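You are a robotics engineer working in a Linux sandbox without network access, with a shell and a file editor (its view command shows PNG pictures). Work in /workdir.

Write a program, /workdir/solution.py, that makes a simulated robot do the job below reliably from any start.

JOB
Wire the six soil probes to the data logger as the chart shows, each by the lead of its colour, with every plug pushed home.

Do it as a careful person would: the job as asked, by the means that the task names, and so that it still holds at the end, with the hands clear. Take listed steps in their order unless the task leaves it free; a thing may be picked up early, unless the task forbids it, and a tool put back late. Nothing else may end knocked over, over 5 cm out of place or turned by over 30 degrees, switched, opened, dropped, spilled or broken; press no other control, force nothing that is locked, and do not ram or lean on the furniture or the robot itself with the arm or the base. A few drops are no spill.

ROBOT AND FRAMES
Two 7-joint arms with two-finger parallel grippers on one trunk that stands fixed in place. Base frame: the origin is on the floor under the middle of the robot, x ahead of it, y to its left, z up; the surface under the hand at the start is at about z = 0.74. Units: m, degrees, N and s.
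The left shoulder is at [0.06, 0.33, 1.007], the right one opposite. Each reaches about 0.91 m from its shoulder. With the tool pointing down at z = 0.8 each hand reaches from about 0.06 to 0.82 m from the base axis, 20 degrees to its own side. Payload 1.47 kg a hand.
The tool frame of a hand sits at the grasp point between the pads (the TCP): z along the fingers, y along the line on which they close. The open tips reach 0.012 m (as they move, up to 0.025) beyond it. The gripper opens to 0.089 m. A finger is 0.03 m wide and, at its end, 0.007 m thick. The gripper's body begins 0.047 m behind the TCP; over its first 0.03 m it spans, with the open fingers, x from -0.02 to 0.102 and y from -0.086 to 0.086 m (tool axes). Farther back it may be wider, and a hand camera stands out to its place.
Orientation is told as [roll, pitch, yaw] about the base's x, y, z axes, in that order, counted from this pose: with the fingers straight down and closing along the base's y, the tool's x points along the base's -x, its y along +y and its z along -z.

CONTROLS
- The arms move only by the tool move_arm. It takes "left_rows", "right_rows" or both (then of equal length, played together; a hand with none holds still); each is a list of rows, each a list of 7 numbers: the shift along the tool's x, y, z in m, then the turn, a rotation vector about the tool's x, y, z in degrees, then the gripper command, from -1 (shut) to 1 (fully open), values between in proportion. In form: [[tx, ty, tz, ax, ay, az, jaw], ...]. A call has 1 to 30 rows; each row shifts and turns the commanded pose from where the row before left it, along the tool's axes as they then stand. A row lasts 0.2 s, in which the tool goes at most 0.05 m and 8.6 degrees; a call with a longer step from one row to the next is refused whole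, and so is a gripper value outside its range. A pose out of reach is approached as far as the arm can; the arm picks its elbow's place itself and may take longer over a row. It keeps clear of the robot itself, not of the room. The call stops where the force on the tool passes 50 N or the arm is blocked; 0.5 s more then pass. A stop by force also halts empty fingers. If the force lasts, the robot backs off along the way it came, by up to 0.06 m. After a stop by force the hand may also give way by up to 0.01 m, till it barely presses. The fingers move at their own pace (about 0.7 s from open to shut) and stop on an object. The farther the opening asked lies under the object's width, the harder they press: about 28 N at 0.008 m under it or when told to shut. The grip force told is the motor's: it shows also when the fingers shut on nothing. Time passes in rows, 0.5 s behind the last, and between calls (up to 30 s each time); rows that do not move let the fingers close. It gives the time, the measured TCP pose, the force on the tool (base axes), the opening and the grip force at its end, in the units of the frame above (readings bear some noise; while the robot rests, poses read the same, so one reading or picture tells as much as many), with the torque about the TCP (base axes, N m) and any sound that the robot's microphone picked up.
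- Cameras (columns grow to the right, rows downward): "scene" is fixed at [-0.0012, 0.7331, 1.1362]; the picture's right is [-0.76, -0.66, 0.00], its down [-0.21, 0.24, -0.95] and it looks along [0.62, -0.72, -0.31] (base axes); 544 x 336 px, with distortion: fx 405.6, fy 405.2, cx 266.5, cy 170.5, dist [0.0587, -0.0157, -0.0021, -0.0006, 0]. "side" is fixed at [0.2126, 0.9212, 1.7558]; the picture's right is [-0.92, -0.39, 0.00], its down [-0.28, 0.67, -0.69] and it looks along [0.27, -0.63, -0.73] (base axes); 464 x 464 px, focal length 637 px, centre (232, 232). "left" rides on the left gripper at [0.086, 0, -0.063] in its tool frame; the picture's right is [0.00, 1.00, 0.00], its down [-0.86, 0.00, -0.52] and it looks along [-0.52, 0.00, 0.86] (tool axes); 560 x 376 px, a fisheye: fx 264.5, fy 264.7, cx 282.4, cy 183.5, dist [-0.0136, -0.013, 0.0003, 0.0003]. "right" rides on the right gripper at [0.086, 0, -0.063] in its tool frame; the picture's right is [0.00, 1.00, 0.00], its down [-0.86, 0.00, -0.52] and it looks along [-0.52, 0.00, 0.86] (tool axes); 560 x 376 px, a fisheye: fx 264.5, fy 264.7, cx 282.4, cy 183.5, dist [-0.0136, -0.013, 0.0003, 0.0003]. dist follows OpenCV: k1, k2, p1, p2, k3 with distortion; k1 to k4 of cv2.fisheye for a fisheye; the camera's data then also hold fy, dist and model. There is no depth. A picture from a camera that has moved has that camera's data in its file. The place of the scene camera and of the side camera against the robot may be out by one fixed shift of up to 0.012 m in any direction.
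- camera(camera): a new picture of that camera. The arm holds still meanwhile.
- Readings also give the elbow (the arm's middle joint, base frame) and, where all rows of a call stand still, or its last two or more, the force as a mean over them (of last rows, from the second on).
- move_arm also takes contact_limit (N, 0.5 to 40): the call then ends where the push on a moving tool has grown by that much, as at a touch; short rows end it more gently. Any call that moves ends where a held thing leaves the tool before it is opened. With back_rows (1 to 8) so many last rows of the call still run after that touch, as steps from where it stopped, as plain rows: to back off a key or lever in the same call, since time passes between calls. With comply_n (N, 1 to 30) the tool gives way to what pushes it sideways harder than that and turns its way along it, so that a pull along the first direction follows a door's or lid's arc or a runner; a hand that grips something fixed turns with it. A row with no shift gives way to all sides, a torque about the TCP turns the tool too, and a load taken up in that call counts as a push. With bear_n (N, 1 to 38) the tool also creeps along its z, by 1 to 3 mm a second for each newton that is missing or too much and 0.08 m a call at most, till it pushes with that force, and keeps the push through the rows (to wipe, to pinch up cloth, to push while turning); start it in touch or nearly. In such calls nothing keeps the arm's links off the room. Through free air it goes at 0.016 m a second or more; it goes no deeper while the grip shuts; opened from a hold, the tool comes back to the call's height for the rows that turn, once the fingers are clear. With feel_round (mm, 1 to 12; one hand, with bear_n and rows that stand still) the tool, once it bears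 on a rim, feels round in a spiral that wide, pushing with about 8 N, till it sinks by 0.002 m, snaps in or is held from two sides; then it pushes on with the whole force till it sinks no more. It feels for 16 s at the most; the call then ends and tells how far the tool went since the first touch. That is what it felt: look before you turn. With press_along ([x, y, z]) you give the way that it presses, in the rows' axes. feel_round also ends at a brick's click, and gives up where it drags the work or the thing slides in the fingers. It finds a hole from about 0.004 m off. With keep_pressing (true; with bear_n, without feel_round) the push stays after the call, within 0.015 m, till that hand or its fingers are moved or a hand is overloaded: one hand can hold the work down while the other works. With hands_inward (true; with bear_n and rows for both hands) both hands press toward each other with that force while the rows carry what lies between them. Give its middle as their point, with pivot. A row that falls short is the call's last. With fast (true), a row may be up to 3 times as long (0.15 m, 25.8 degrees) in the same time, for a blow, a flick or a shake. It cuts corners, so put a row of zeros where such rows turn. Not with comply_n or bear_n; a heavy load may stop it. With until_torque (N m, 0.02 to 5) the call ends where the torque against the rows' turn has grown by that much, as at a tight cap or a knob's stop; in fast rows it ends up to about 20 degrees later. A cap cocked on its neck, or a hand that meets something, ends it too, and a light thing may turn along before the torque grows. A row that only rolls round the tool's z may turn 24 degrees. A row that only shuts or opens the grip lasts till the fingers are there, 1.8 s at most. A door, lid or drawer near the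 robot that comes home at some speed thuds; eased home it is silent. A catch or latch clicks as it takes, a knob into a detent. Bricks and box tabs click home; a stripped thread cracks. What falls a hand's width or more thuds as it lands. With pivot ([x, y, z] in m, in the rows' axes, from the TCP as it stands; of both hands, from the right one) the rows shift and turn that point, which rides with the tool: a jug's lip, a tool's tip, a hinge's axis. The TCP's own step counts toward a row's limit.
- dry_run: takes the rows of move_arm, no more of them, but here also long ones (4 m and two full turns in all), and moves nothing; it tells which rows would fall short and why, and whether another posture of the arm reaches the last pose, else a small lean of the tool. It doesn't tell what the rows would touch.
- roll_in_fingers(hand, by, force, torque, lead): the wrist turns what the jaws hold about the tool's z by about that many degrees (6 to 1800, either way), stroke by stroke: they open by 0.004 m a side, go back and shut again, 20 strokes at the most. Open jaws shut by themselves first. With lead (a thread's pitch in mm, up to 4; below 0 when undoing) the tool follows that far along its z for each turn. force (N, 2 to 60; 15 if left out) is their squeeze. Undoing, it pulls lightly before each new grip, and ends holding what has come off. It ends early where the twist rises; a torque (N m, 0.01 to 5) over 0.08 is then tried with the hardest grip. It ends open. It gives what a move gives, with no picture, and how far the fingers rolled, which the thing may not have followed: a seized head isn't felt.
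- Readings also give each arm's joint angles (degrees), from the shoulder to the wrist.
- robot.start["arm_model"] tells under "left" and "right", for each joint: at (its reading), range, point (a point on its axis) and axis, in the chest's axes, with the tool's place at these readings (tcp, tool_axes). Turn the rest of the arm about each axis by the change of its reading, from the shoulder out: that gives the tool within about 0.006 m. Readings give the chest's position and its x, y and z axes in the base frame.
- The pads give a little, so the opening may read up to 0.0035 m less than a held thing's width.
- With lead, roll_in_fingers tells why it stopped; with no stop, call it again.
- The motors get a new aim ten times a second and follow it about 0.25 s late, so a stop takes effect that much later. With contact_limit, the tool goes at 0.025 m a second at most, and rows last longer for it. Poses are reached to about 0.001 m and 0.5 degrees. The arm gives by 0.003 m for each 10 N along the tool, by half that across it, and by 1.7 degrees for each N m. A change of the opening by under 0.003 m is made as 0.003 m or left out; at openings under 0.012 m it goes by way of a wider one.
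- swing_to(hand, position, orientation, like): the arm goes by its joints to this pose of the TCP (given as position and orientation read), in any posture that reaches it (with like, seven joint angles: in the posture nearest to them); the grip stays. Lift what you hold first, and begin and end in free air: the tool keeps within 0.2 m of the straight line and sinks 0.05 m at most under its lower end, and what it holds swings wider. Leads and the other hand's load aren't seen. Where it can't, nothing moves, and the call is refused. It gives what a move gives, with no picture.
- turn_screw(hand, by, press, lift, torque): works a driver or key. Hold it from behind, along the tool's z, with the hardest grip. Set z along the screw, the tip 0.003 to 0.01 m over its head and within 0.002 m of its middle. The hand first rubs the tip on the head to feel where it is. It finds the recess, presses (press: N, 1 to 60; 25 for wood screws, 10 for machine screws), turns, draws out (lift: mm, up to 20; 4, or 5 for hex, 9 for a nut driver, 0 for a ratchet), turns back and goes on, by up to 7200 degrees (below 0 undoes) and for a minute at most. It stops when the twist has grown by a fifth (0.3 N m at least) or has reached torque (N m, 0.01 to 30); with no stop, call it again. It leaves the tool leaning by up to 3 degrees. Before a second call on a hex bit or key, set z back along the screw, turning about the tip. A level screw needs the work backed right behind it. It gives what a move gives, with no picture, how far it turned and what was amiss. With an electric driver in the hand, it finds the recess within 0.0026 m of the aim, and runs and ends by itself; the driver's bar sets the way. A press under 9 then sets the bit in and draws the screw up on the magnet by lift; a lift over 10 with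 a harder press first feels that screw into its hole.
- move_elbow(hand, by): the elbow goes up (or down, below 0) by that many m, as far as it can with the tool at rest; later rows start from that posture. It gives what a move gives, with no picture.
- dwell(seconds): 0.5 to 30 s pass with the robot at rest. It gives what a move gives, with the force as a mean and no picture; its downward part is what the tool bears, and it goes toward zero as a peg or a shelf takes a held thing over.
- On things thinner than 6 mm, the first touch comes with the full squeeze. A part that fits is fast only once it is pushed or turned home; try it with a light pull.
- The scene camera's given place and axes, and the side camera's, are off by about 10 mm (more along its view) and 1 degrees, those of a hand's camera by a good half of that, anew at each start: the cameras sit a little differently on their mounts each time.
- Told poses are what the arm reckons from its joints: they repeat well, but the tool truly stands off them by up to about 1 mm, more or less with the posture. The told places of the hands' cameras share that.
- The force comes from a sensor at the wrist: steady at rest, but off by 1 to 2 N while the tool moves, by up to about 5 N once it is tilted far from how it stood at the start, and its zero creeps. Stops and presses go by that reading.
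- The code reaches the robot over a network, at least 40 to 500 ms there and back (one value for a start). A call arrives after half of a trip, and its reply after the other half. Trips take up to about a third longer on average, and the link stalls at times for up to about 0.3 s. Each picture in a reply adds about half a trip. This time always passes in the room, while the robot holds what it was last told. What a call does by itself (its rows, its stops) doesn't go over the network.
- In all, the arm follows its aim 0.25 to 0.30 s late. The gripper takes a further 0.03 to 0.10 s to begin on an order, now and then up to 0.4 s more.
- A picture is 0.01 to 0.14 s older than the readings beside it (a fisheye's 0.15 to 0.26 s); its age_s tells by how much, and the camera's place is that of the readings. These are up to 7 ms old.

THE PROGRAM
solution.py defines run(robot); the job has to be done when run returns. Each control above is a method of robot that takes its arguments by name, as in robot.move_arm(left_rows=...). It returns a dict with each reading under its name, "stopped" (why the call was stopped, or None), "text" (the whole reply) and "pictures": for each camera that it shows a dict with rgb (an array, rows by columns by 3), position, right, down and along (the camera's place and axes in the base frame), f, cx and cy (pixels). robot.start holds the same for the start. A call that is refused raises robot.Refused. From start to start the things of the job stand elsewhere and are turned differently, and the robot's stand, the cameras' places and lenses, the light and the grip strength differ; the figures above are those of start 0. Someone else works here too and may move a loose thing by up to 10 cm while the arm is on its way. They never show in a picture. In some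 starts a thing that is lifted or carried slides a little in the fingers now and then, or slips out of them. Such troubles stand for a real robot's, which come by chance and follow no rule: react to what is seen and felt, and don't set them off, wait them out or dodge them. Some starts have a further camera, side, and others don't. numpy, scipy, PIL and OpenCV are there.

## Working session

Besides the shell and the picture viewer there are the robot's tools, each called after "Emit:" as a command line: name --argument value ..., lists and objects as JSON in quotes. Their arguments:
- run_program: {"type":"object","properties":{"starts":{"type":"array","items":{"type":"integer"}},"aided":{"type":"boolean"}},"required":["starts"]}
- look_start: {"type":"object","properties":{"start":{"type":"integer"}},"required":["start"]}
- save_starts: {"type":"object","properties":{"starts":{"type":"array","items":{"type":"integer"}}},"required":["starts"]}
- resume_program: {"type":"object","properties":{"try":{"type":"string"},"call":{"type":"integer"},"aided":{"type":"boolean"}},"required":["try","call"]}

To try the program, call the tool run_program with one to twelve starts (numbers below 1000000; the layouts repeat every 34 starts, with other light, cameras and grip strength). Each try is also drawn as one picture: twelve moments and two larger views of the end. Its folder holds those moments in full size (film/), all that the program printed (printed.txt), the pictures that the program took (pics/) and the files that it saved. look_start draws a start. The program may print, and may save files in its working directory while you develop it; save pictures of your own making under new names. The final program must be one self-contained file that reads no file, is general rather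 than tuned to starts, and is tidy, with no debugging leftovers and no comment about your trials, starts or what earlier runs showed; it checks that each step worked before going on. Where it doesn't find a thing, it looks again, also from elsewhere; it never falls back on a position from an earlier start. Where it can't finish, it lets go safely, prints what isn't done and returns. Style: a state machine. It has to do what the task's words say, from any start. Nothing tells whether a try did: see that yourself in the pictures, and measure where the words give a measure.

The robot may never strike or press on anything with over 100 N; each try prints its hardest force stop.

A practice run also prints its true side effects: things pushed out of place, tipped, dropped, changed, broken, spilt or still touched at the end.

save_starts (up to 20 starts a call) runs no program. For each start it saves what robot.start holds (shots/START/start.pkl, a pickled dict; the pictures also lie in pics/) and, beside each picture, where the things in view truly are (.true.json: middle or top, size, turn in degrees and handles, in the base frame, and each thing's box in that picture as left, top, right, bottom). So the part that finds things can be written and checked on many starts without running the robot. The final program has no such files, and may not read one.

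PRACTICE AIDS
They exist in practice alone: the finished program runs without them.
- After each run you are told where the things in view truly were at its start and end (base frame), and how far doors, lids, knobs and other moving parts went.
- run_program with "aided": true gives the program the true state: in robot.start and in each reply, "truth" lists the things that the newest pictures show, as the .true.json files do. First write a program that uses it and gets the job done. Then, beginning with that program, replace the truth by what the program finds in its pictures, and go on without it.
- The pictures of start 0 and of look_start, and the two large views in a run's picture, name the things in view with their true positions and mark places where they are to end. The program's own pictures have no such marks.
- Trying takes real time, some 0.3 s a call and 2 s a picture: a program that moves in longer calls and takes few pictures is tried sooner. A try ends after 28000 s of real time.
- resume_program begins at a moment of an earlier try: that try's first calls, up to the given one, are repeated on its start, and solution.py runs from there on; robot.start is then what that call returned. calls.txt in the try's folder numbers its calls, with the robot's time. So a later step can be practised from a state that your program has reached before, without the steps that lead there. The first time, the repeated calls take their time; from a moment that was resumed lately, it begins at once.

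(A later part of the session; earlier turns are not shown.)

```bash
cd /workdir && cat src/p6_plan.py
```

```text
# ---------------------------------------------------------------- what is where, and what to do next

GRIP_GAP = 0.022
CARRY_HEIGHT = 0.09
FINGER_DEPTH = 0.0245
FINGER_TIPS = np.array([[x, y * side, FINGER_DEPTH] for x in np.linspace(-0.016, 0.016, 9)
                        for y in (0.011, 0.0145, 0.018) for side in (1, -1)])
GRIPPER_SECTIONS = np.array([  # tool z, least and greatest x, half width
    [0.0245, -0.016, 0.016, 0.018], [0.011, -0.016, 0.016, 0.025], [-0.018, -0.016, 0.016, 0.027],
    [-0.032, -0.014, 0.014, 0.044], [-0.043, -0.007, 0.007, 0.062], [-0.05, -0.007, 0.007, 0.062],
    [-0.045, -0.024, 0.024, 0.048], [-0.065, -0.026, 0.026, 0.053], [-0.085, -0.028, 0.028, 0.05],
    [-0.105, -0.03, 0.03, 0.049], [-0.085, -0.055, -0.03, 0.018], [-0.05, 0.075, 0.108, 0.016]])
OPEN_HULL, HOLDING_HULL, SHUT_HULL = (
    np.array([[x, y * (half - closing * (high < 0.02 and z > -0.06)), z] for z, low, high, half in GRIPPER_SECTIONS
              for x in np.linspace(low, high, 3) for y in np.linspace(-1, 1, 5)])
    for closing in (0, GRIP_GAP / 2 - BARREL_RADIUS, GRIP_GAP / 2))
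STANDOFF = 0.02
LEAST_CLEARANCE = 0.005
RAKE_ROLL, RAKE_STROKE = 38 * DEG, 0.045
HOLD_APART = 0.14  # between the socket and the fingers that hold the logger down
RELAY_COST, RAKE_COST = 0.15, 0.25  # over that of the easiest way straight into a socket


@dataclass(frozen=True)
class Grip:
    """The fingers' lean and roll in degrees, and the barrel's place from the pads' middle in millimetres."""
    lean: int
    roll: int
    ahead: int
    aside: int = 0

    @property
    def on_lead(self):
        return self.ahead > 40

    @property
    def gaps(self):
        """Between what the gripper reads when it has this part of the plug, and nothing else."""
        if self.on_lead or self.ahead < -25:
            return 0.002, 0.0045
        return (0.005, 0.0105) if self.ahead > 25 else (0.009, 0.0138)


# A firm grip lets the barrel's front stand out, so that it can be pushed home.
# A slight one, also on the boot, the pin or the lead, serves to lay the plug elsewhere.
FIRM_GRIPS = [Grip(lean, roll, 9) for lean, roll in ((3, 0), (7, 0), (3, 7), (3, -7), (7, 7), (7, -7), (12, 0))]
SLIGHT_GRIPS = [Grip(0, roll, ahead) for roll in (0, 7, -7, 12, -12, 16, -16, 20, -20)
                for ahead in (9, -5, 18, -16, 32, -32, 51, 69, 87, 105) if abs(roll) <= 12 or abs(ahead) < 20]


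@dataclass(frozen=True)
class Twist:
    """The hand's roll at a socket, and how far it swings to either side while it pushes, in degrees."""
    roll: int
    swing: int


TWISTS = [Twist(roll, swing) for roll in (0, 7, -7, 14, -14, 20, -20, 26, -26) for swing in (12, 9, 6)]
WIDEST_ROLL = {"logger": 32, "planter": 26}


def first_hold(socket, lean):
    """A plug in the hand's frame, when it was taken from the table."""
    return Plug(socket.colour, np.array([0.009, 0, -0.0225]), 0.0, -lean * DEG)


def second_hold(socket, lean):
    """A plug in the hand's frame, when it was taken as it stuck in its socket."""
    return Plug(socket.colour, np.array([0.0105, 0, -0.018]), 0.0, -lean * DEG)


def hand_frame(axes):
    """The tool's axes named like the base's: x toward the held plug's pin, z up."""
    return axes @ FINGERS_DOWN


def hull_at(place, axes, hull=OPEN_HULL):
    return place + hull @ axes.T


def parking(side, middle):
    """Where the hand of this side waits while the other one works round the middle."""
    return np.array([0.33, np.clip(middle[1] + 0.4 * side, -0.38, 0.56), 0.97])


@dataclass
class Route:
    """A way to take a plug into a socket. With a spot, or with a stroke of the shut fingers that rakes it
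    away from a box, it only gets the plug to a better place on the table."""
    arm: Arm
    posture: Posture
    plug: Plug
    pose: tuple  # of the hand, down at the plug
    cost: float
    grip: Grip = None
    socket: Socket = None
    twist: Twist = None
    spot: Plug = None
    stroke: np.ndarray = None


def cheapest(routes):
    return min((route for route in routes if route is not None), key=lambda route: route.cost, default=None)


class Bench:
    """The boxes, the sockets and the loose plugs as last seen, and the routes that they allow."""

    def __init__(self, arms, boxes, sockets):
        self.arms, self.boxes, self.sockets = arms, boxes, sockets
        self.table_z = np.mean([box.middle[2] for box in boxes]) - SOCKET_HEIGHT
        self.loose = {colour: [] for colour in HUES}
        self.points = table_grid(boxes)
        self.room = np.zeros(self.points.shape[:2])
        self.front = boxes[LOGGER].middle[0]  # a plug that lies nearer to the robot is close to the table's edge
        self.all_stances = [(arm, posture) for arm in arms.values() for posture in (ELBOW_UP[arm.hand], ELBOW_IN)]
        self.stance = None  # the arm at work and its posture
        self.attempts = Counter()  # by colour, since its last plug went home
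        self.missed_places = []  # where the fingers failed to get a plug
        self.used_spots = []
        self.known_twists = {}
        self.missed_sockets = []  # where a plug failed to go in, and with which stance

    def place_box(self, number, box):
        self.boxes[number], self.known_twists = box, {}

    def place_of(self, socket):
        return self.boxes[socket.box].sockets[socket.number]

    def seated(self, socket):
        """The plug as it stands when it is home in the socket."""
        box = self.boxes[socket.box]
        return Plug(socket.colour, self.place_of(socket) - BARREL_HALF * box.inward, box.yaw)

    def stuck(self, view, socket):
        """The plug that the view shows in the socket, home or not. None if there is none."""
        guess = self.seated(socket).moved(np.array([-0.004, 0, 0, 0, 0]))
        plug = fit_plug([view], guess, np.array([0.01, 0.0003, 0.00005, 0.03, 0.02]))
        return plug if plug.score > 0.65 else None

    def is_bare(self, view, socket):
        """Whether the view shows the socket with no plug in it."""
        return (self.stuck(view, socket) is None
                and find_mark(view, self.boxes[socket.box], self.place_of(socket), 0.002) is not None)

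    def resting(self, plug):
        """A loose plug as it can lie: flat on the table, unless it was clearly seen to lie on something."""
        rise = plug.rise if abs(plug.rise) > 4 * DEG else 0.0
        lowest = self.table_z + BARREL_RADIUS + BARREL_HALF * abs(np.sin(rise))
        return replace(plug, middle=at_height(plug.middle, max(plug.middle[2], lowest)), rise=rise)

    def empty(self, colour):
        return [socket for socket in self.sockets if socket.colour == colour and not socket.done]

    def wanted(self, colour):
        """The best seen loose plugs of a colour, as many as it has empty sockets."""
        return self.loose[colour][:len(self.empty(colour))]

    def filled(self, box):
        return [socket.number for socket in self.sockets if socket.box == box and socket.done]

    def box_distance(self, points):
        return np.min([box.distance(points) for box in self.boxes], 0)

    def update(self, view):
        """Notes the plugs and the free room that the view shows. Returns the plugs."""
        points, visible = self.points, open_table(view, self.points, self.boxes)
        rays = unit(points - view.place)
        for socket in self.sockets:
            if socket.done:
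                visible &= sum(self.seated(socket).outline(view.place, rays, 0.001)) < 0.1
        maps = {name: image * visible for name, image in colour_maps(view, points, MAP_STEP).items()}
        found = [plug for plug in distinct([plug for colour in HUES for plug in find_plugs(maps, points, colour)])
                 if self.empty(plug.colour)]
        bare = visible & (sum(maps.values()) < 0.6) & (np.log(view.sample(points).max(2) + 6) > view.grey.max() - 1)
        for plug in found:
            bare &= norm(points - plug.tip) > 0.003
        bare = cv2.morphologyEx(bare.astype(np.uint8), cv2.MORPH_CLOSE, np.ones((2, 2), np.uint8))
        self.room = cv2.distanceTransform(bare, cv2.DIST_L2, 3) * MAP_STEP
        for colour, plugs in self.loose.items():
            plugs = [replace(plug, score=0.98 * plug.score) for plug in plugs
                     if self.room.flat[norm(points - plug.middle).argmin()] < 0.003]
            self.loose[colour] = distinct(plugs + [plug for plug in found if plug.colour == colour])[:2]
        return found

    def forget(self, plug):
        self.loose[plug.colour] = [other for other in self.loose[plug.colour]
                                   if norm(other.middle - plug.middle) > PLUG_SPACING]

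    def note(self, plug):
        self.forget(plug)
        self.loose[plug.colour].insert(0, plug)

    def neighbours(self, plug):
        return [other for colour in HUES for other in self.wanted(colour)
                if PLUG_SPACING < norm(other.middle - plug.middle) < 0.06]

    # ------------------------------------------------------------ poses of the hand

    def grip_pose(self, plug, grip):
        """The pose round a lying plug in which the fingers just touch the table."""
        part, yaw = plug.part(-grip.ahead / 1000)
        axes = attitude(yaw, grip.lean * DEG + plug.rise * (grip.lean > 0), grip.roll * DEG)
        line = part + axes[:, 1] * grip.aside / 1000
        return line + axes[:, 2] * (self.table_z - (FINGER_TIPS @ axes[2]).min() - line[2]) / axes[2, 2], axes

    def socket_pose(self, socket, held, roll, depth):
        """The pose that puts the tip of a held plug this deep into the socket."""
        box = self.boxes[socket.box]
        axes = attitude(box.yaw, -held.rise, roll * DEG)
        return self.place_of(socket) + depth * box.inward - hand_frame(axes) @ held.tip, axes

    def clearance(self, place, axes, hull=OPEN_HULL):
        """How far the gripper stays from the boxes and from the plugs in them."""
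        hull = hull_at(place, axes, hull)
        return min([self.box_distance(hull).min()]
                   + [self.seated(socket).distance(hull).min() - 0.001 for socket in self.sockets if socket.done])

    def finger_room(self, plug, grip):
        """How far the fingers stay from this plug and from its neighbours when they come down round it."""
        place, axes = self.grip_pose(plug, grip)
        tips = place + FINGER_TIPS @ axes.T
        tips += np.outer(plug.middle[2] - tips[:, 2], axes[:, 2] / axes[2, 2])
        return min(other.distance(tips).min() for other in [plug, *self.neighbours(plug)])

    def last_joint(self, arm, posture, place, axes):
        """The last joint's angle at a pose, or None where the arm can't well get there."""
        angle, stretch, elbow = arm.model.solve(place, axes, posture.swivel)
        middle = self.boxes[LOGGER].middle
        apart = min(norm((point - parking(-arm.side, middle))[:2]) for point in (place, place + 0.08 * axes[:, 0]))
        if 0.24 < stretch < 0.627 and -158 * DEG < angle < 165 * DEG and apart > 0.19 and elbow[1] > middle[1] - 0.42:
            return angle
        return None

    def joins(self, route, goal):
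        """Whether the arm gets from the plug to a pose, turning the hand the short way."""
        joints = [self.last_joint(route.arm, route.posture, *pose) for pose in (route.pose, goal)]
        return None not in joints and route.arm.model.whole_turns(route.pose, joints[0], goal, joints[1]) == 0

    # ------------------------------------------------------------ routes

    def stances(self, plug, pose, cost, **details):
        """A route for each arm and posture that reaches the pose."""
        tips = pose[0] + FINGER_DEPTH * pose[1][:, 2]
        cost += sum(0.2 * ramp(norm(tips - place), 0.03, 0.005) for place in self.missed_places)
        return [Route(*stance, plug, pose, cost + 0.008 * (stance != self.stance), **details)
                for stance in self.all_stances if self.last_joint(*stance, *pose) is not None]

    def takes(self, plug, grips):
        """The ways to take hold of a plug, the cheapest first."""
        takes = []
        for grip in grips:
            tightness = {aside: 40 * max(0, 0.002 - self.finger_room(plug, replace(grip, aside=aside))) + 0.002 * abs(aside)
                         for aside in ((0, 2, -2, 4, -4, 6, -6) if self.neighbours(plug) else (0,))}
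            grip = replace(grip, aside=min(tightness, key=tightness.get))
            pose = self.grip_pose(plug, grip)
            if self.clearance(*pose) > LEAST_CLEARANCE:
                cost = (0.002 * (grip.lean + abs(grip.roll) + abs(grip.ahead - 9)) + tightness[grip.aside]
                        + (1.5 if grip.on_lead else 0.4) * plug.clutter[np.abs(PLUG_SPAN + grip.ahead) < 20].max())
                takes += self.stances(plug, pose, cost, grip=grip)
        return sorted(takes, key=lambda take: take.cost)

    def strain(self, arm, posture, socket, held, twist):
        """A cost for how near the arm gets to its limits as it twists the plug home. None if it passes them."""
        home, *swung = (self.socket_pose(socket, held, twist.roll + side * twist.swing, PIN_LENGTH + 0.006)
                        for side in (0, 1, -1))
        if self.last_joint(arm, posture, *home) is None:
            return None
        angle, stretch = np.abs([arm.model.solve(*pose, posture.swivel)[:2] for pose in swung]).max(0)
        if stretch > 0.638 or angle > 170 * DEG:
            return None
        return max(0, angle / DEG - 150) / 1000 + max(0, stretch - 0.62)

    def twists(self, socket):
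        """The twists for which the boxes and their plugs leave room at a socket, as (cost, lean, twist).

        The cheapest comes first, and costs nothing. A small swing takes more force, which tells most at a box's ends.
        """
        key, box, options = (socket.box, socket.number), self.boxes[socket.box], []
        if key in self.known_twists:
            return self.known_twists[key]
        offset = norm(self.place_of(socket) - box.middle)
        around = [thing for thing in self.boxes + [self.seated(other) for other in self.sockets
                                                   if other.done and other is not socket]
                  if thing is not box and thing.distance(self.place_of(socket)) < 0.12]
        for lean, twist in product({grip.lean for grip in FIRM_GRIPS}, TWISTS):
            rolls = twist.roll - twist.swing, twist.roll + twist.swing
            before, home, beyond = (
                np.vstack([hull_at(*self.socket_pose(socket, first_hold(socket, lean), roll, depth), HOLDING_HULL)
                           for roll in rolls]) for depth in (-STANDOFF, PIN_LENGTH, PIN_LENGTH + 0.004))
            room = min((thing.distance(np.vstack([before, beyond])).min() for thing in around), default=1)
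            if room > 0.002 and box.distance(home).min() > LEAST_CLEARANCE:
                cost = (0.002 * abs(twist.roll) + (0.01 + 0.15 * offset) * (12 - twist.swing) + 8 * max(0, 0.012 - room)
                        + 0.02 * max(0, abs(twist.roll) + twist.swing - WIDEST_ROLL[box.kind]))
                options.append((cost, lean, twist))
        options.sort(key=lambda option: option[0])
        options = list(dropwhile(lambda option: all(
            self.strain(*stance, socket, first_hold(socket, option[1]), option[2]) is None
            for stance in self.all_stances), options))
        self.known_twists[key] = [(cost - options[0][0], lean, twist) for cost, lean, twist in options]
        return self.known_twists[key]

    def into_socket(self, take, socket):
        """The take as a route to the socket, if the arm gets there with room to twist the plug. Else None."""
        held = take.plug.seen_from(take.pose[0], hand_frame(take.pose[1]))
        for cost, _, twist in [option for option in self.twists(socket) if option[1] == take.grip.lean][:9]:
            strain = self.strain(take.arm, take.posture, socket, held, twist)
            if strain is not None and self.joins(take, self.socket_pose(socket, held, twist.roll, PIN_LENGTH)):
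                cost += strain + 0.06 * self.missed_sockets.count((socket, take.arm, take.posture))
                return replace(take, socket=socket, twist=twist, cost=take.cost + cost)
        return None

    def direct_route(self, plug, socket):
        best = None
        for take in self.takes(plug, FIRM_GRIPS):
            if best is None or take.cost < best.cost:
                best = cheapest([best, self.into_socket(take, socket)])
        return best

    def spots(self, plug):
        """Places and headings in which the plug could be laid down, the handiest first."""
        points, room = self.points[::16, ::16].reshape(-1, 3), self.room[::16, ::16].ravel()
        usable = (self.box_distance(points) > 0.085) & (points[:, 0] > self.front) & (room > 0.006)
        for other in self.sockets:
            if other.colour == plug.colour and other.done:
                usable &= norm(points - self.place_of(other)) < 0.42
        for other in [other for other in self.used_spots if other.colour == plug.colour][-3:]:
            usable &= norm(points - other.middle) > 0.05
        spots = [(abs(norm(point - plug.middle) - 0.04) + 0.04 * abs(turn) + 8 * max(0, 0.032 - free),
                  Plug(plug.colour, point, wrap(plug.yaw + turn), score=1.0))
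                 for point, free in zip(points[usable], room[usable]) for turn in np.arange(-150, 151, 30) * DEG]
        return [spot for _, spot in sorted(spots, key=lambda entry: entry[0])[:500]]

    def relay_route(self, takes, socket):
        """A route by one of the best takes to a free spot from which the plug can go straight to the socket."""
        takes = [take for take in takes if take.cost < takes[0].cost + 0.03][:6]
        for spot in self.spots(takes[0].plug) if takes else ():
            poses = ((take, self.grip_pose(spot, take.grip)) for take in takes)
            take = next((take for take, pose in poses if self.joins(take, pose) and self.clearance(*pose) > 0.01), None)
            spring = np.clip(0.6 * wrap(takes[0].plug.yaw - spot.yaw), -0.5, 0.5)  # the lead turns the plug back
            onward = (self.direct_route(replace(spot, yaw=spot.yaw + turn), socket)
                      for turn in (min(spring, -0.2), max(spring, 0.2)))
            if take and all(route and route.cost < RELAY_COST for route in onward):
                return replace(take, socket=socket, spot=spot, cost=take.cost + RELAY_COST)
        return None

    def rake_route(self, plug, socket):
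        """A route that brings the shut fingers down between a box and a plug close to it, or its lead."""
        targets = [(plug.middle, 0.015, 0)] + [(plug.tail[i], 0.006, TAIL_STEP * i) for i in range(2, len(plug.tail), 2)]
        routes = []
        for target, margin, distance in targets if self.box_distance(plug.middle) < 0.06 else ():
            box = min(self.boxes, key=lambda box: box.distance(target))
            stroke = -(RAKE_STROKE + 0.6 * distance) * box.inward
            for side in (1, -1):
                axes = attitude(box.yaw + side * np.pi / 2, 0, -side * RAKE_ROLL)
                place = at_height(target + margin * box.inward, self.table_z) - axes @ [0, side * 0.007, FINGER_DEPTH]
                room = min(self.clearance(place + lift * UP, axes, SHUT_HULL) for lift in (0, 0.018))
                if room > LEAST_CLEARANCE:
                    place = place + min(room - LEAST_CLEARANCE, 0.005) * box.inward
                    routes += self.stances(plug, (place, axes), RAKE_COST + 0.3 * distance, socket=socket, stroke=stroke)
        return cheapest(route for route in routes if self.joins(route, (route.pose[0] + route.stroke, route.pose[1])))

    def route(self, plug, socket):
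        """The cheapest route for the plug, or None."""
        direct = self.direct_route(plug, socket)
        if direct and direct.cost < RELAY_COST:
            return direct
        return cheapest([direct, self.relay_route(self.takes(plug, SLIGHT_GRIPS), socket), self.rake_route(plug, socket)])

    def push_route(self, arm, socket):
        """A route by which this arm takes the plug that sticks in a socket, to push it on. Or None."""
        grip = FIRM_GRIPS[0]
        pose = self.socket_pose(socket, second_hold(socket, grip.lean), 0, PIN_LENGTH)
        takes = [Route(arm, posture, self.seated(socket), pose, cost, grip)
                 for posture, cost in ((ELBOW_UP[arm.hand], 0), (ELBOW_OUT, 0.01), (ELBOW_IN, 0.03))]
        return cheapest(self.into_socket(take, socket) for take in takes)

    def holding_pose(self, arm, route):
        """The pose in which this arm's fingertips stand on the logger, clear of the hand on the route."""
        socket, box = route.socket, self.boxes[LOGGER]
        roll = arm.side * (10 + max(0, -arm.side * route.twist.roll))
        tips = (self.place_of(socket) - arm.side * HOLD_APART * box.across + 0.035 * box.inward
                + (box.SHAPES[box.kind][4] - SOCKET_HEIGHT) * UP)
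        for lean in range(10, 60, 3):
            axes = attitude(arm.model.azimuth(tips) + np.pi, -lean * DEG, roll * DEG)
            place = tips - FINGER_DEPTH * axes[:, 2]
            if arm.model.solve(place, axes, ELBOW_UP[arm.hand].swivel)[1] < 0.61:
                break
        return place, axes

    def carry_path(self, start, goal):
        """Poses that take a held plug from one pose to another, low over the table and round the boxes."""
        poses = [(at_height(start[0], max(start[0][2], self.table_z + 0.055)), start[1])]
        for place, axes in poses_between(start, goal, 7):
            place = at_height(place, self.table_z + CARRY_HEIGHT)
            while self.box_distance(place) < 0.085 or self.clearance(place, axes) < 0.01:
                place = place - 0.005 * self.boxes[LOGGER].inward
            poses.append((place, axes))
        return poses + [goal]

    # ------------------------------------------------------------ the order of the work

    def exposure(self, plug):
        """How badly the plug is placed for waiting: close to a box, or close to the table's edge."""
        return ramp(self.box_distance(plug.middle), 0.08, 0.04) + ramp(plug.middle[0] - self.front, 0.03, -0.04)

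    def covering(self, socket, plug):
        """How likely a lead in this socket is to lie over the plug. It runs out in a V toward its other socket."""
        start, inward = self.place_of(socket), self.boxes[socket.box].inward
        bend = np.mean([self.place_of(other) for other in self.sockets if other.colour == socket.colour], 0) - 0.24 * inward
        course = np.vstack([np.linspace(start, start - 0.07 * inward, 5), np.linspace(start - 0.07 * inward, bend, 12)])
        return ramp(norm((course - plug.middle)[:, :2]).min(), 0.06, 0.02) * (1 + self.exposure(plug))

    def next_route(self):
        """The route to take next, or None.

        The planters come first: no hand can hold them, and a lead that is fast at one end can't be pushed off
        the table. Then comes what is badly placed, easy to get, and would lie least over the plugs that wait.
        """
        moves = []
        for colour in HUES:
            plugs, sockets = self.wanted(colour), self.empty(colour)
            effort = [[min(getattr(self.direct_route(plug, socket), "cost", 1), RELAY_COST) for socket in sockets]
                      for plug in plugs]
            for i, j in np.ndindex(len(plugs), len(sockets)):
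                plug, socket = plugs[i], sockets[j]
                rivals = [(other, its_socket) for name in HUES if name != colour for other in self.wanted(name)
                          for its_socket in self.empty(name)[:1]]
                moves.append((0.5 * len(sockets) * (socket.box == LOGGER) - 0.15 * self.exposure(plug)
                              + 0.1 * sum(self.covering(socket, other) - self.covering(its_socket, plug) / len(sockets)
                                          for other, its_socket in rivals)
                              + 0.5 * (effort[i][j] + (effort[1 - i][1 - j] if len(plugs) > 1 else 0))
                              + 0.02 * self.attempts[colour], plug, socket))
        best, best_rank = None, np.inf
        for rank, plug, socket in sorted(moves, key=lambda move: move[0]):
            route = self.route(plug, socket) if rank < best_rank else None
            if route and rank + max(0, route.cost - RAKE_COST) < best_rank:
                best, best_rank = route, rank + max(0, route.cost - RAKE_COST)
        return best
```

```bash
cd /workdir && cat src/p3_plugs.py
```

```text
# ---------------------------------------------------------------- the plugs

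BARREL_RADIUS = 0.0065
BARREL_HALF = 0.014
BOOT_LENGTH = 0.010
PIN_LENGTH = 0.014
PLUG_PROFILE = np.array([  # along the plug, and its radius there
    [-0.02, 0.0045], [-0.01, 0.007], [-0.003, 0.007], [0.003, 0.007], [0.01, 0.007], [0.02, 0.003], [0.026, 0.003]])
PLUG_SPAN = np.arange(-126, 53, 2)  # millimetres from the barrel's middle toward the pin
PLUG_SPACING = 0.011  # two plugs can't lie closer than this
MAP_STEP = 0.0015
TAIL_STEP = 0.009
HUES = {  # log(red / green) and log(blue / green), counted from the grey of the table
    "red": (0.86, -0.07), "yellow": (0.10, -0.82), "green": (-0.57, -0.46),
    "blue": (-0.45, 0.57), "purple": (0.45, 0.75), "white": (0.0, 0.0),
}


@dataclass
class Plug:
    """The middle of a plug's barrel and the way that its pin points."""
    colour: str
    middle: np.ndarray
    yaw: float
    rise: float = 0.0
    score: float = 0.0
    clutter: np.ndarray = field(default_factory=lambda: np.zeros(len(PLUG_SPAN)))  # how much leads are in the fingers' way
    tail: tuple = ()  # points along its lead, from the boot on

    @property
    def axis(self):
        return heading(self.yaw, self.rise)

    @property
    def tip(self):
        return self.middle + self.axis * (BARREL_HALF + PIN_LENGTH)

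    @property
    def boot(self):
        return self.middle - self.axis * (BARREL_HALF + BOOT_LENGTH / 2)

    def part(self, ahead):
        """The place and the yaw of the axis so far ahead of the barrel's middle. Behind the boot it follows the lead."""
        count = -(ahead + BARREL_HALF + BOOT_LENGTH) / TAIL_STEP - 1
        i = round(count)
        if not 0 < i < len(self.tail) - 1:
            return self.middle + ahead * self.axis, self.yaw
        way = (self.tail[i - 1] - self.tail[i + 1]) / 2
        return self.tail[i] + (i - count) * way, np.arctan2(way[1], way[0])

    def distance(self, points):
        """How far the points are from the plug's boot, barrel and pin."""
        spine = self.middle + np.outer(PLUG_PROFILE[:, 0], self.axis)
        return (norm(points[..., None, :] - spine) - PLUG_PROFILE[:, 1]).min(-1)

    def moved(self, change):
        """Shifted forward, to the left and up, then turned by a yaw and a rise."""
        shift = np.column_stack([heading(self.yaw), heading(self.yaw + np.pi / 2), UP]) @ change[:3]
        return replace(self, middle=self.middle + shift, yaw=wrap(self.yaw + change[3]), rise=self.rise + change[4])

    def seen_from(self, place, frame):
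        """The plug in the frame that has this origin and these axes."""
        x, y, z = self.axis @ frame
        return replace(self, middle=(self.middle - place) @ frame, yaw=np.arctan2(y, x), rise=np.arcsin(z))

    def outline(self, eye, rays, blur):
        """How far each ray meets the plug's colour (barrel and cable), and how far its black boot."""
        slope = rays @ self.axis
        steep = np.sqrt(1 - slope ** 2)
        offset = self.middle - eye
        nearest = (slope * (rays @ offset) - offset @ self.axis) / steep ** 2
        miss = np.abs(np.cross(rays, self.axis) @ offset) / steep

        def meets(start, end, radius):
            inside = np.sqrt(np.maximum(radius ** 2 - miss ** 2, 0)) * np.abs(slope)
            return (expit((radius - miss) / blur) * expit(((nearest - start) * steep + inside) / blur)
                    * expit(((end - nearest) * steep + inside) / blur))

        back = -BARREL_HALF - BOOT_LENGTH
        barrel = meets(-BARREL_HALF, BARREL_HALF, BARREL_RADIUS)
        boot = meets(back, -BARREL_HALF, np.interp(nearest, [back, -BARREL_HALF], [0.003, 0.0045]))
        cable = meets(back - 0.02, back, 0.002)
        from_behind = slope > 0
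        boot = boot * (1 - np.where(from_behind, cable, barrel))
        return np.maximum(barrel, cable) * (1 - boot), boot


def disc(diameter, step):
    size = 2 * round(diameter / step / 2) + 1
    return cv2.getStructuringElement(cv2.MORPH_ELLIPSE, (size, size))


def ramp(values, low, high):
    return np.clip((values - low) / (high - low), 0, 1).astype(np.float32)


def table_grid(boxes):
    """Points over the table in front of the boxes, as high as the axis of a lying plug."""
    middle = boxes[LOGGER].middle - (SOCKET_HEIGHT - BARREL_RADIUS) * UP
    return grid(middle, heading(0), heading(np.pi / 2), np.arange(-0.36, 0.06, MAP_STEP), np.arange(-0.54, 0.54, MAP_STEP))


def open_table(view, points, boxes):
    """Which points the view shows steeply enough, and with no box in the way."""
    back = view.place - points
    visible = view.shows(points) & (unit(back)[..., 2] > 0.55)
    for box in boxes:
        for height in np.arange(0, 0.14, 0.025):
            visible &= box.distance(points + back * height / back[..., 2:]) > 0.004
    return visible


def colour_maps(view, points, step):
    """For a level grid of points: how far each shows each lead's colour, and the black of a boot."""
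    log = (np.log(view.sample(points) + 6) - view.grey).astype(np.float32)
    red, blue = log[..., 0] - log[..., 1], log[..., 2] - log[..., 1]
    maps = {}
    for colour, (hue_red, hue_blue) in HUES.items():
        strength = hue_red ** 2 + hue_blue ** 2
        if strength:
            along, aside = red * hue_red + blue * hue_blue, red * hue_blue - blue * hue_red
            maps[colour] = ramp((along - np.abs(aside)) / strength, 0.1, 0.7)
    light = cv2.GaussianBlur(log.mean(2), (0, 0), 0.0005 / step)
    around = cv2.medianBlur((50 * np.clip(light + 3, 0, 5)).astype(np.uint8), len(disc(0.04, step))) / 50 - 3
    maps["white"] = (ramp(cv2.morphologyEx(light, cv2.MORPH_TOPHAT, disc(0.021, step)), 0.06, 0.25)
                     * ramp(light - around, 0.02, 0.14) * ramp(light, -0.7, -0.45) * ramp(np.hypot(red, blue), 0.4, 0.25))
    dark = cv2.morphologyEx(log.max(2), cv2.MORPH_BLACKHAT, disc(0.017, step))
    maps["black"] = ramp(dark, 0.3, 1.1) * ramp(np.hypot(red, blue), 0.9, 0.4)
    return maps


def distinct(plugs):
    """The best seen of the plugs that stand for the same thing, the best first."""
    kept = []
    for plug in sorted(plugs, key=lambda plug: -plug.score):
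        if all(norm(plug.middle - other.middle) > PLUG_SPACING and norm(plug.boot - other.boot) > 0.007 for other in kept):
            kept.append(plug)
    return kept


def other_leads(maps, colour):
    """Where the maps clearly show a lead that is not of this colour."""
    leads = {**maps, "white": ramp(cv2.blur(maps["white"], (2, 2)), 0.6, 1)}
    return np.minimum(sum(leads[name] for name in HUES if name != colour), 1)


def read_map(image, points, places):
    """A map's values at the places. The columns of its grid of points follow x, and the rows follow y."""
    cells = (places - points[0, 0]) / MAP_STEP
    return map_coordinates(image, [cells[..., 1], cells[..., 0]], order=1)


def trace_lead(image, points, plug):
    """Points along the first stretch of a plug's lead. Where the map of its colour doesn't show it, it goes straight on."""
    place, yaw, tail = plug.middle - (BARREL_HALF + BOOT_LENGTH) * plug.axis, plug.yaw, []
    for _ in range(16):
        yaws = yaw + np.arange(-35, 36, 5) * DEG
        probes = place - np.multiply.outer(np.arange(0.004, 0.021, 0.002), [*map(heading, yaws)])
        seen = read_map(image, points, probes).mean(0) * np.cos(yaws - yaw)
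        if seen.max() > 0.25:
            yaw = yaws[seen.argmax()]
        place = place - TAIL_STEP * heading(yaw)
        tail.append(place)
    return tuple(tail)


def find_clutter(maps, points, plug):
    """Along the plug and its lead: 1 where a lead crosses, and a little where one lies beside or its own is lost."""
    places, yaws = zip(*map(plug.part, PLUG_SPAN / 1000))
    lefts = np.array([heading(yaw + np.pi / 2) for yaw in yaws])
    others, every = other_leads(maps, plug.colour), other_leads(maps, None)

    def seen(image, asides):
        return ramp(read_map(image, points, places + np.multiply.outer(asides, lefts) / 1000), 0.4, 0.8)

    left, right = (seen(every, [side * 11, side * 12]).max(0) for side in (1, -1))
    crossing = np.max([np.minimum(np.roll(left, k), np.roll(right, -k)) for k in range(-6, 7)], 0)
    lost = (PLUG_SPAN < -40) * (1 - seen(2 * maps[plug.colour], [-2, 0, 2]).max(0))
    beside = np.vstack([seen(others, np.arange(-18, 19, 2)), seen(every, [-18, -16, -14, 14, 16, 18]), lost])
    return np.max([crossing, ramp(seen(others, [-2, 0, 2]).mean(0), 0.3, 0.9), 0.2 * beside.max(0)], 0)


def find_plugs(maps, points, colour):
    """The plugs of a colour in the maps of the table. Other leads may lie over them."""
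    own = maps[colour]
    covered = np.maximum(own, 0.6 * other_leads(maps, colour))
    rows, columns = np.nonzero(cv2.GaussianBlur(own, (0, 0), 0.003 / MAP_STEP) > 0.52)
    yaws = np.arange(0, 2 * np.pi, 10 * DEG)

    def share(image, along, aside):
        """For each place and yaw: a map's mean over these millimetres along and beside the plug."""
        offsets = np.multiply.outer(np.exp(1j * yaws), np.add.outer(along, 1j * np.array(aside))) / (1000 * MAP_STEP)
        spots = np.round(np.add.outer(columns + 1j * rows, offsets))
        return image[np.clip(spots.imag.astype(int), 0, points.shape[0] - 1),
                     np.clip(spots.real.astype(int), 0, points.shape[1] - 1)].mean((-2, -1))

    barrel = share(covered, np.linspace(-12, 12, 7), [-4, 0, 4])
    spill = (share(own, np.linspace(-12, 12, 5), [-11, 11]) + share(own, [-21, 21], [-5, 5])) / 2
    boot = 0.4 + 0.5 * ramp(share(maps["black"], [-22, -20, -18], [-1.5, 1.5]), 0.1, 0.7)
    scores = barrel * (1 - spill) * (boot + 0.1 * share(own, [-29, -33], [0]))
    plugs = distinct([Plug(colour, points[rows[i], columns[i]], wrap(yaws[k]), 0.0, scores[i, k])
                      for i, k in enumerate(scores.argmax(1)) if scores[i, k] > 0.5])
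    for plug in plugs:
        plug.tail = trace_lead(own, points, plug)
        plug.clutter = find_clutter(maps, points, plug)
    return plugs


def fit_plug(views, plug, leeway):
    """Fits the plug's outline to the views. `leeway` is how far off it may be, as in Plug.moved.

    The score of the result is the share of the expected colour and black that the views show,
    where no other lead hides them.
    """
    step, patches = 0.0006, []
    for view in views:
        points = grid(plug.middle, plug.axis, heading(plug.yaw + np.pi / 2),
                      np.arange(-0.05, 0.04, step), np.arange(-0.025, 0.025, step))
        maps, window = colour_maps(view, points, step), np.s_[21:-9, 20:-20]
        blur = 0.6 * norm(plug.middle - view.place) / view.focal[0]
        clear = 1 - 0.7 * other_leads(maps, plug.colour)[window]
        patches.append((view.place, unit(points[window] - view.place), blur, clear,
                        clear * np.array([maps[plug.colour][window], maps["black"][window]])))

    def compare(change):
        return [(clear * np.array(plug.moved(change).outline(*sight)), seen) for *sight, clear, seen in patches]

    def residuals(change):
        return np.r_[np.concatenate([(drawn - seen).ravel() for drawn, seen in compare(change)]), 2 * change / leeway]

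    change = least_squares(residuals, np.zeros(5), x_scale=[0.001] * 3 + [0.05] * 2, ftol=1e-4, max_nfev=25).x
    shares = [(drawn * seen).sum((1, 2)) / (drawn ** 2).sum((1, 2)) for drawn, seen in compare(change)]
    return replace(plug.moved(change), score=float(np.min(np.array(shares) @ [0.7, 0.3])))
```

```bash
cd /workdir && cat src/p5_arm.py; cat src/p1_geometry.py
```

```text
# ---------------------------------------------------------------- the arms

FULL_GAP = 0.0888
TRAVEL_Z = 0.93
TO_AND_FRO = np.array([1, 1, -1, -1, -1, -1, 1, 1]) / 2


@dataclass(frozen=True)
class Posture:
    """A side for the elbow: its swivel, the span that counts as this side, and joint angles in degrees."""
    swivel: float
    span: tuple
    joints: tuple


ELBOW_IN = Posture(-60 * DEG, (-85 * DEG, -42 * DEG), (106, 52, -98, 106, 50, 86))
ELBOW_OUT = Posture(10 * DEG, (-6 * DEG, 35 * DEG), (25, 5, 5, 111, 0, 66))
ELBOW_UP = {  # the right elbow stays a little inward, as the wall is close on that side
    "right": Posture(-25 * DEG, (-42 * DEG, -14 * DEG), (107, 18, -83, 110, 19, 68)), "left": ELBOW_OUT}


class Kinematics:
    """Where the elbow and the wrist stand for a pose of the tool.

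    The swivel tells the elbow's place round the line from shoulder to wrist: 0 is on top, below 0 inward.
    """

    def __init__(self, start, hand):
        model = start["arm_model"][hand]
        points, axes = np.array(model["point"]), unit(np.array(model["axis"]))
        self.side = 1 if hand == "left" else -1
        self.shoulder = points[0] + start["chest position"]
        self.upper_arm, self.forearm = norm(points[3] - points[0]), norm(points[4] - points[3])
        self.crank = np.arccos(abs(unit(points[4] - points[3]) @ axes[4]))
        self.hand_length = abs((model["tcp"] - points[4]) @ axes[6])
        self.hand_offset = norm(np.cross(model["tcp"] - points[4], axes[6]))

    def azimuth(self, place):
        return np.arctan2(place[1] - self.shoulder[1], place[0] - self.shoulder[0])

    def solve(self, place, axes, swivel):
        """The last joint's angle, the distance from shoulder to wrist, and the elbow's place."""
        fingers = axes[:, 2]
        top = place - self.hand_length * fingers - self.shoulder
        offset = unit(top)
        for _ in range(8):
            wrist = top - self.hand_offset * offset
            line, stretch = unit(wrist), norm(wrist)
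            outward = unit(np.array([-line[1], line[0], 0]))
            bulge = np.cos(swivel) * np.cross(line, outward) + np.sin(swivel) * self.side * outward
            bend = np.arccos(np.clip((stretch ** 2 + self.forearm ** 2 - self.upper_arm ** 2)
                                     / (2 * stretch * self.forearm), -1, 1))
            ahead = np.cos(bend + self.crank) * line - np.sin(bend + self.crank) * bulge
            offset = unit(ahead - (ahead @ fingers) * fingers)
        elbow = self.shoulder + wrist - self.forearm * (np.cos(bend) * line - np.sin(bend) * bulge)
        return -self.side * np.arctan2(offset @ axes[:, 1], -offset @ axes[:, 0]) % (2 * np.pi) - np.pi, stretch, elbow

    def within_reach(self, place, axes):
        """The place, drawn in toward the shoulder as far as it takes to get there with ease."""
        inward = unit(at_height(self.shoulder - place, 0))
        while self.solve(place, axes, 0)[1] > 0.6:
            place = place + 0.01 * inward
        return place

    def whole_turns(self, start, start_joint, goal, goal_joint):
        """The whole turns that the wrist's stop adds to the short way from one pose to another."""
        short_way = wrap(attitude_angles(goal[1])[0] - attitude_angles(start[1])[0])
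        sweep = self.azimuth(goal[0]) - self.azimuth(start[0])
        return round((self.side * (goal_joint - start_joint) + sweep - short_way) / (2 * np.pi))


class Arm:
    """One arm with its gripper and camera. `readings` is shared by both arms and kept up to date."""

    def __init__(self, robot, hand, readings):
        self.robot, self.hand, self.readings = robot, hand, readings
        self.model = Kinematics(robot.start, hand)
        self.side = self.model.side
        self.jaw = 1.0
        self.mount, self.grey = np.zeros(6), np.zeros(3)
        self.heard = ""
        self.aim = self.pose  # the commanded pose; the measured one scatters round it

    def _read(self, name):
        return np.array(self.readings[f"{self.hand}_{name}"], float)

    @property
    def place(self):
        return self._read("position")

    @property
    def axes(self):
        return Rotation.from_euler("xyz", self._read("orientation"), degrees=True).as_matrix() @ FINGERS_DOWN

    @property
    def pose(self):
        return self.place, self.axes

    @property
    def joints(self):
        return np.radians(self._read("joint angles"))

    @property
    def swivel(self):
        pose, elbow = self.pose, self._read("elbow")
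        return min(np.arange(-100, 90, 5) * DEG, key=lambda swivel: norm(self.model.solve(*pose, swivel)[2] - elbow))

    @property
    def force(self):
        return self._read("contact_force")

    @property
    def torque(self):
        return self._read("wrist_torque")

    @property
    def gap(self):
        return float(self._read("finger_gap"))

    def _call(self, control, **arguments):
        """Returns whether the control ran to its end."""
        try:
            reply = control(**arguments)
        except self.robot.Refused as refusal:
            raise Trouble(f"the {self.hand} arm refused a move ({refusal})") from refusal
        self.readings.update(reply)
        self.heard += "".join(line for line in reply["text"].splitlines() if line.startswith("heard"))
        return not reply["stopped"]

    def play(self, steps, rest=0, **options):
        """Runs steps (shift and turn in the tool's axes), then rests. False if it was stopped."""
        rows = [[*map(float, step), self.jaw] for step in [*steps, *np.zeros((rest, 6))]]
        ended = all(self._call(self.robot.move_arm, **{f"{self.hand}_rows": rows[i:i + 30]}, **options)
                    for i in range(0, len(rows), 30))
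        place, axes = self.aim
        for step in steps:
            place, axes = place + axes @ step[:3], axes @ Rotation.from_rotvec(step[3:], degrees=True).as_matrix()
        trust = 0.25 if ended and self.is_at(place, axes, 0.002) else 1.0
        turn = Rotation.from_matrix(self.axes @ axes.T).as_rotvec()
        self.aim = place + trust * (self.place - place), Rotation.from_rotvec(trust * turn).as_matrix() @ axes
        return ended

    def steps(self, *poses, stride=0.04):
        """Steps through the poses, each turn going the short way."""
        place, angles, steps = self.aim[0], attitude_angles(self.aim[1]), []
        for goal, axes in poses:
            change = wrap(attitude_angles(axes) - angles)
            count = int(max(1, np.ceil(norm(goal - place) / stride), np.ceil(np.abs(change).sum() / (8.4 * DEG))))
            for i in range(count):
                before, after = (attitude(*(angles + change * k / count)) for k in (i, i + 1))
                steps.append([*(goal - place) @ before / count,
                              *Rotation.from_matrix(before.T @ after).as_rotvec(degrees=True)])
            place, angles = goal, angles + change
        return steps

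    def angle_to(self, axes):
        return Rotation.from_matrix(self.axes.T @ axes).magnitude()

    def is_at(self, place, axes, within=0.006):
        return norm(self.place - place) < within and self.angle_to(axes) < 3 * DEG

    def move(self, *poses, stride=0.04, rest=0, **options):
        """Goes through the poses and checks that it got to the last."""
        if not self.play(self.steps(*poses, stride=stride), rest, **options):
            raise Trouble(f"the {self.hand} arm was stopped on its way")
        if not self.is_at(*poses[-1]):
            self.play(self.steps(poses[-1], stride=stride), rest, **options)
        if not self.is_at(*poses[-1]):
            raise Trouble(f"the {self.hand} arm fell short of its goal")

    def feel_toward(self, place, force, stride):
        """Creeps toward a place. Returns whether it touched something on the way."""
        return not self.play(self.steps((place, self.aim[1]), stride=stride), contact_limit=force)

    def shift(self, by, **options):
        self.move((self.aim[0] + by, self.aim[1]), **options)

    def press(self, along, force, **options):
        """Pushes along a direction with a force, as told by the sensor."""
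        self.play(options.pop("steps", []), bear_n=float(force), press_along=(along @ self.axes).tolist(), **options)
        self.aim = self.pose

    def twist(self, point, along, force, swing, shift, turn):
        """Pushes along a line through the point while it swings to and fro about that line.

        Meanwhile the point also makes the shift and the turn. The swing and the turn are in degrees.
        """
        axes, count = self.axes, len(TO_AND_FRO)
        steps = [[*shift / count @ axes, *(share * swing * along + turn / count) @ axes] for share in TO_AND_FRO]
        self.press(along, force, steps=steps, pivot=((point - self.place) @ axes).tolist())

    def set_gap(self, gap):
        self.jaw = 2 * gap / FULL_GAP - 1
        self.play([], rest=1)

    def rise(self):
        if self.place[2] < TRAVEL_Z - 0.02:
            self.move((self.model.within_reach(at_height(self.place, TRAVEL_Z), self.axes), self.axes))

    def travel(self, place, axes, rest=0):
        """Takes the empty hand to a pose in free air, turning the way that its wrist allows."""
        self.rise()
        last_joint = self.model.solve(place, axes, self.swivel)[0]
        turns = self.model.whole_turns(self.pose, self.joints[6], (place, axes), last_joint)
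        way = poses_between(self.pose, (place, axes), 7, turns)[1:-1]
        self.move(*[(self.model.within_reach(*pose), pose[1]) for pose in way], (place, axes), rest=rest)

    def take_posture(self, posture, last_joint):
        """Swings the empty hand to a place in free air where the elbow can change sides."""
        self.rise()
        clear = np.array([min(self.place[0], 0.46), self.place[1], max(self.place[2], 0.99)])  # of the tall planters
        self.move((self.model.within_reach(clear, self.axes), self.axes))
        place = np.array([0.48, 0.08 * self.side, 0.98])
        last_joint = np.clip(last_joint, -135 * DEG, 135 * DEG)
        turn = last_joint - self.model.solve(place, attitude(0), posture.swivel)[0]
        axes, like = attitude(self.side * turn), [*posture.joints, last_joint / DEG]
        orientation = Rotation.from_matrix(axes @ FINGERS_DOWN).as_euler("xyz", degrees=True)
        if not self._call(self.robot.swing_to, hand=self.hand, position=place.tolist(),
                          orientation=orientation.tolist(), like=[float(angle) for angle in like]):
            self.aim = self.pose
            raise Trouble(f"the {self.hand} arm was stopped in a swing")
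        self.aim = place, axes

    def adopt(self, posture, place, axes):
        """Puts the elbow on the posture's side, unless it is there, for work at this pose."""
        if not posture.span[0] <= self.swivel <= posture.span[1]:
            self.take_posture(posture, self.model.solve(place, axes, posture.swivel)[0])

    def park(self, place):
        """Takes the empty hand out of the other's way. The right elbow goes inward, away from the wall."""
        axes = attitude(self.model.azimuth(place) - self.side * np.sign(self.joints[6]) * 45 * DEG)
        if self.hand == "right":
            self.adopt(ELBOW_IN, place, axes)
        self.travel(place, axes)

    def look(self):
        return View(self.robot.camera(camera=self.hand)["pictures"][self.hand], self.hand, self.mount, self.grey)


"""Wires six soil probes to a data logger as the chart behind the logger shows.

The hand cameras find the sockets, the chart and the plugs. A state machine then takes one plug
after the other from the table, feels it into its socket and pushes it home.
Lengths are in metres and angles in radians, unless they are said to be in degrees.
"""
from collections import Counter
from dataclasses import dataclass, field, replace
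from enum import Enum, auto
from itertools import dropwhile, product

import cv2
import numpy as np
from scipy.ndimage import map_coordinates, maximum_filter
from scipy.optimize import least_squares, linear_sum_assignment
from scipy.spatial.transform import Rotation
from scipy.special import expit

UP = np.array([0.0, 0.0, 1.0])
DEG = np.pi / 180
HANDS = ("right", "left")
FINGERS_DOWN = np.diag([-1.0, 1.0, -1.0])


class Trouble(Exception):
    """A step did not work."""


class Snag(Trouble):
    """The hand can't take what it holds any farther."""


# ---------------------------------------------------------------- geometry

def wrap(angle):
    return (angle + np.pi) % (2 * np.pi) - np.pi


def norm(v):
    return np.linalg.norm(v, axis=-1)


def unit(v):
    return v / norm(v)[..., None]


def heading(yaw, rise=0.0):
    return np.array([np.cos(yaw) * np.cos(rise), np.sin(yaw) * np.cos(rise), np.sin(rise)])


def at_height(point, z):
    return np.array([point[0], point[1], z])


def grid(origin, right, down, columns, rows):
    return origin + columns[None, :, None] * right + rows[:, None, None] * down


def attitude(yaw, lean=0.0, roll=0.0):
    """Tool axes: the fingers lean toward the heading, and the whole is rolled about the heading."""
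    return Rotation.from_euler("ZXY", [yaw, roll, -lean]).as_matrix() @ FINGERS_DOWN


def attitude_angles(axes):
    yaw, roll, pitch = Rotation.from_matrix(axes @ FINGERS_DOWN).as_euler("ZXY")
    return np.array([yaw, -pitch, roll])


def poses_between(start, goal, count, turns=0):
    """Poses evenly spread from one to another. The yaw goes the short way, plus so many whole turns."""
    angles = attitude_angles(start[1])
    turn = wrap(attitude_angles(goal[1]) - angles) + [2 * np.pi * turns, 0, 0]
    return [(start[0] + share * (goal[0] - start[0]), attitude(*(angles + share * turn)))
            for share in np.linspace(0, 1, count)]


class View:
    """A picture of a fisheye hand camera, with the camera's place."""

    def __init__(self, picture, hand, mount, grey=None):
        self.hand, self.grey = hand, grey
        self.rgb = np.asarray(picture["rgb"])
        self.focal = np.array([picture["f"], picture.get("fy", picture["f"])])
        self.centre = np.array([picture["cx"], picture["cy"]])
        self.dist = np.array(picture["dist"], float)
        self.told_place = np.array(picture["position"], float)
        self.told_axes = np.column_stack([picture["right"], picture["down"], picture["along"]])
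        self.remount(mount)

    def remount(self, mount):
        """Corrects the told place by a shift and a turn in the camera's own axes."""
        self.place = self.told_place + self.told_axes @ mount[:3]
        self.axes = self.told_axes @ Rotation.from_rotvec(mount[3:]).as_matrix()

    def _bent(self, angle):
        return angle * np.polyval([*self.dist[3::-1], 1.0], angle ** 2)

    def pixel(self, points):
        local = (points - self.place) @ self.axes
        radius = norm(local[..., :2]) + 1e-12
        scale = self._bent(np.arctan2(radius, local[..., 2])) / radius
        return local[..., :2] * scale[..., None] * self.focal + self.centre

    def ray(self, pixels):
        offset = (pixels - self.centre) / self.focal
        radius = angle = norm(offset) + 1e-12
        for _ in range(6):
            angle = angle + radius - self._bent(angle)
        sideways = offset * (np.sin(angle) / radius)[..., None]
        return np.concatenate([sideways, np.cos(angle)[..., None]], -1) @ self.axes.T

    def shows(self, points, margin=6):
        pixels = self.pixel(points)
        inside = (pixels > margin) & (pixels < np.array(self.rgb.shape[1::-1]) - margin)
        return inside.all(-1) & (norm((pixels - self.centre) / self.focal) < 1.0)

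    def sample(self, points, image=None):
        pixels = self.pixel(points).astype(np.float32)
        image = self.rgb if image is None else image
        return cv2.remap(image.astype(np.float32), pixels[..., 0], pixels[..., 1], cv2.INTER_LINEAR)
```

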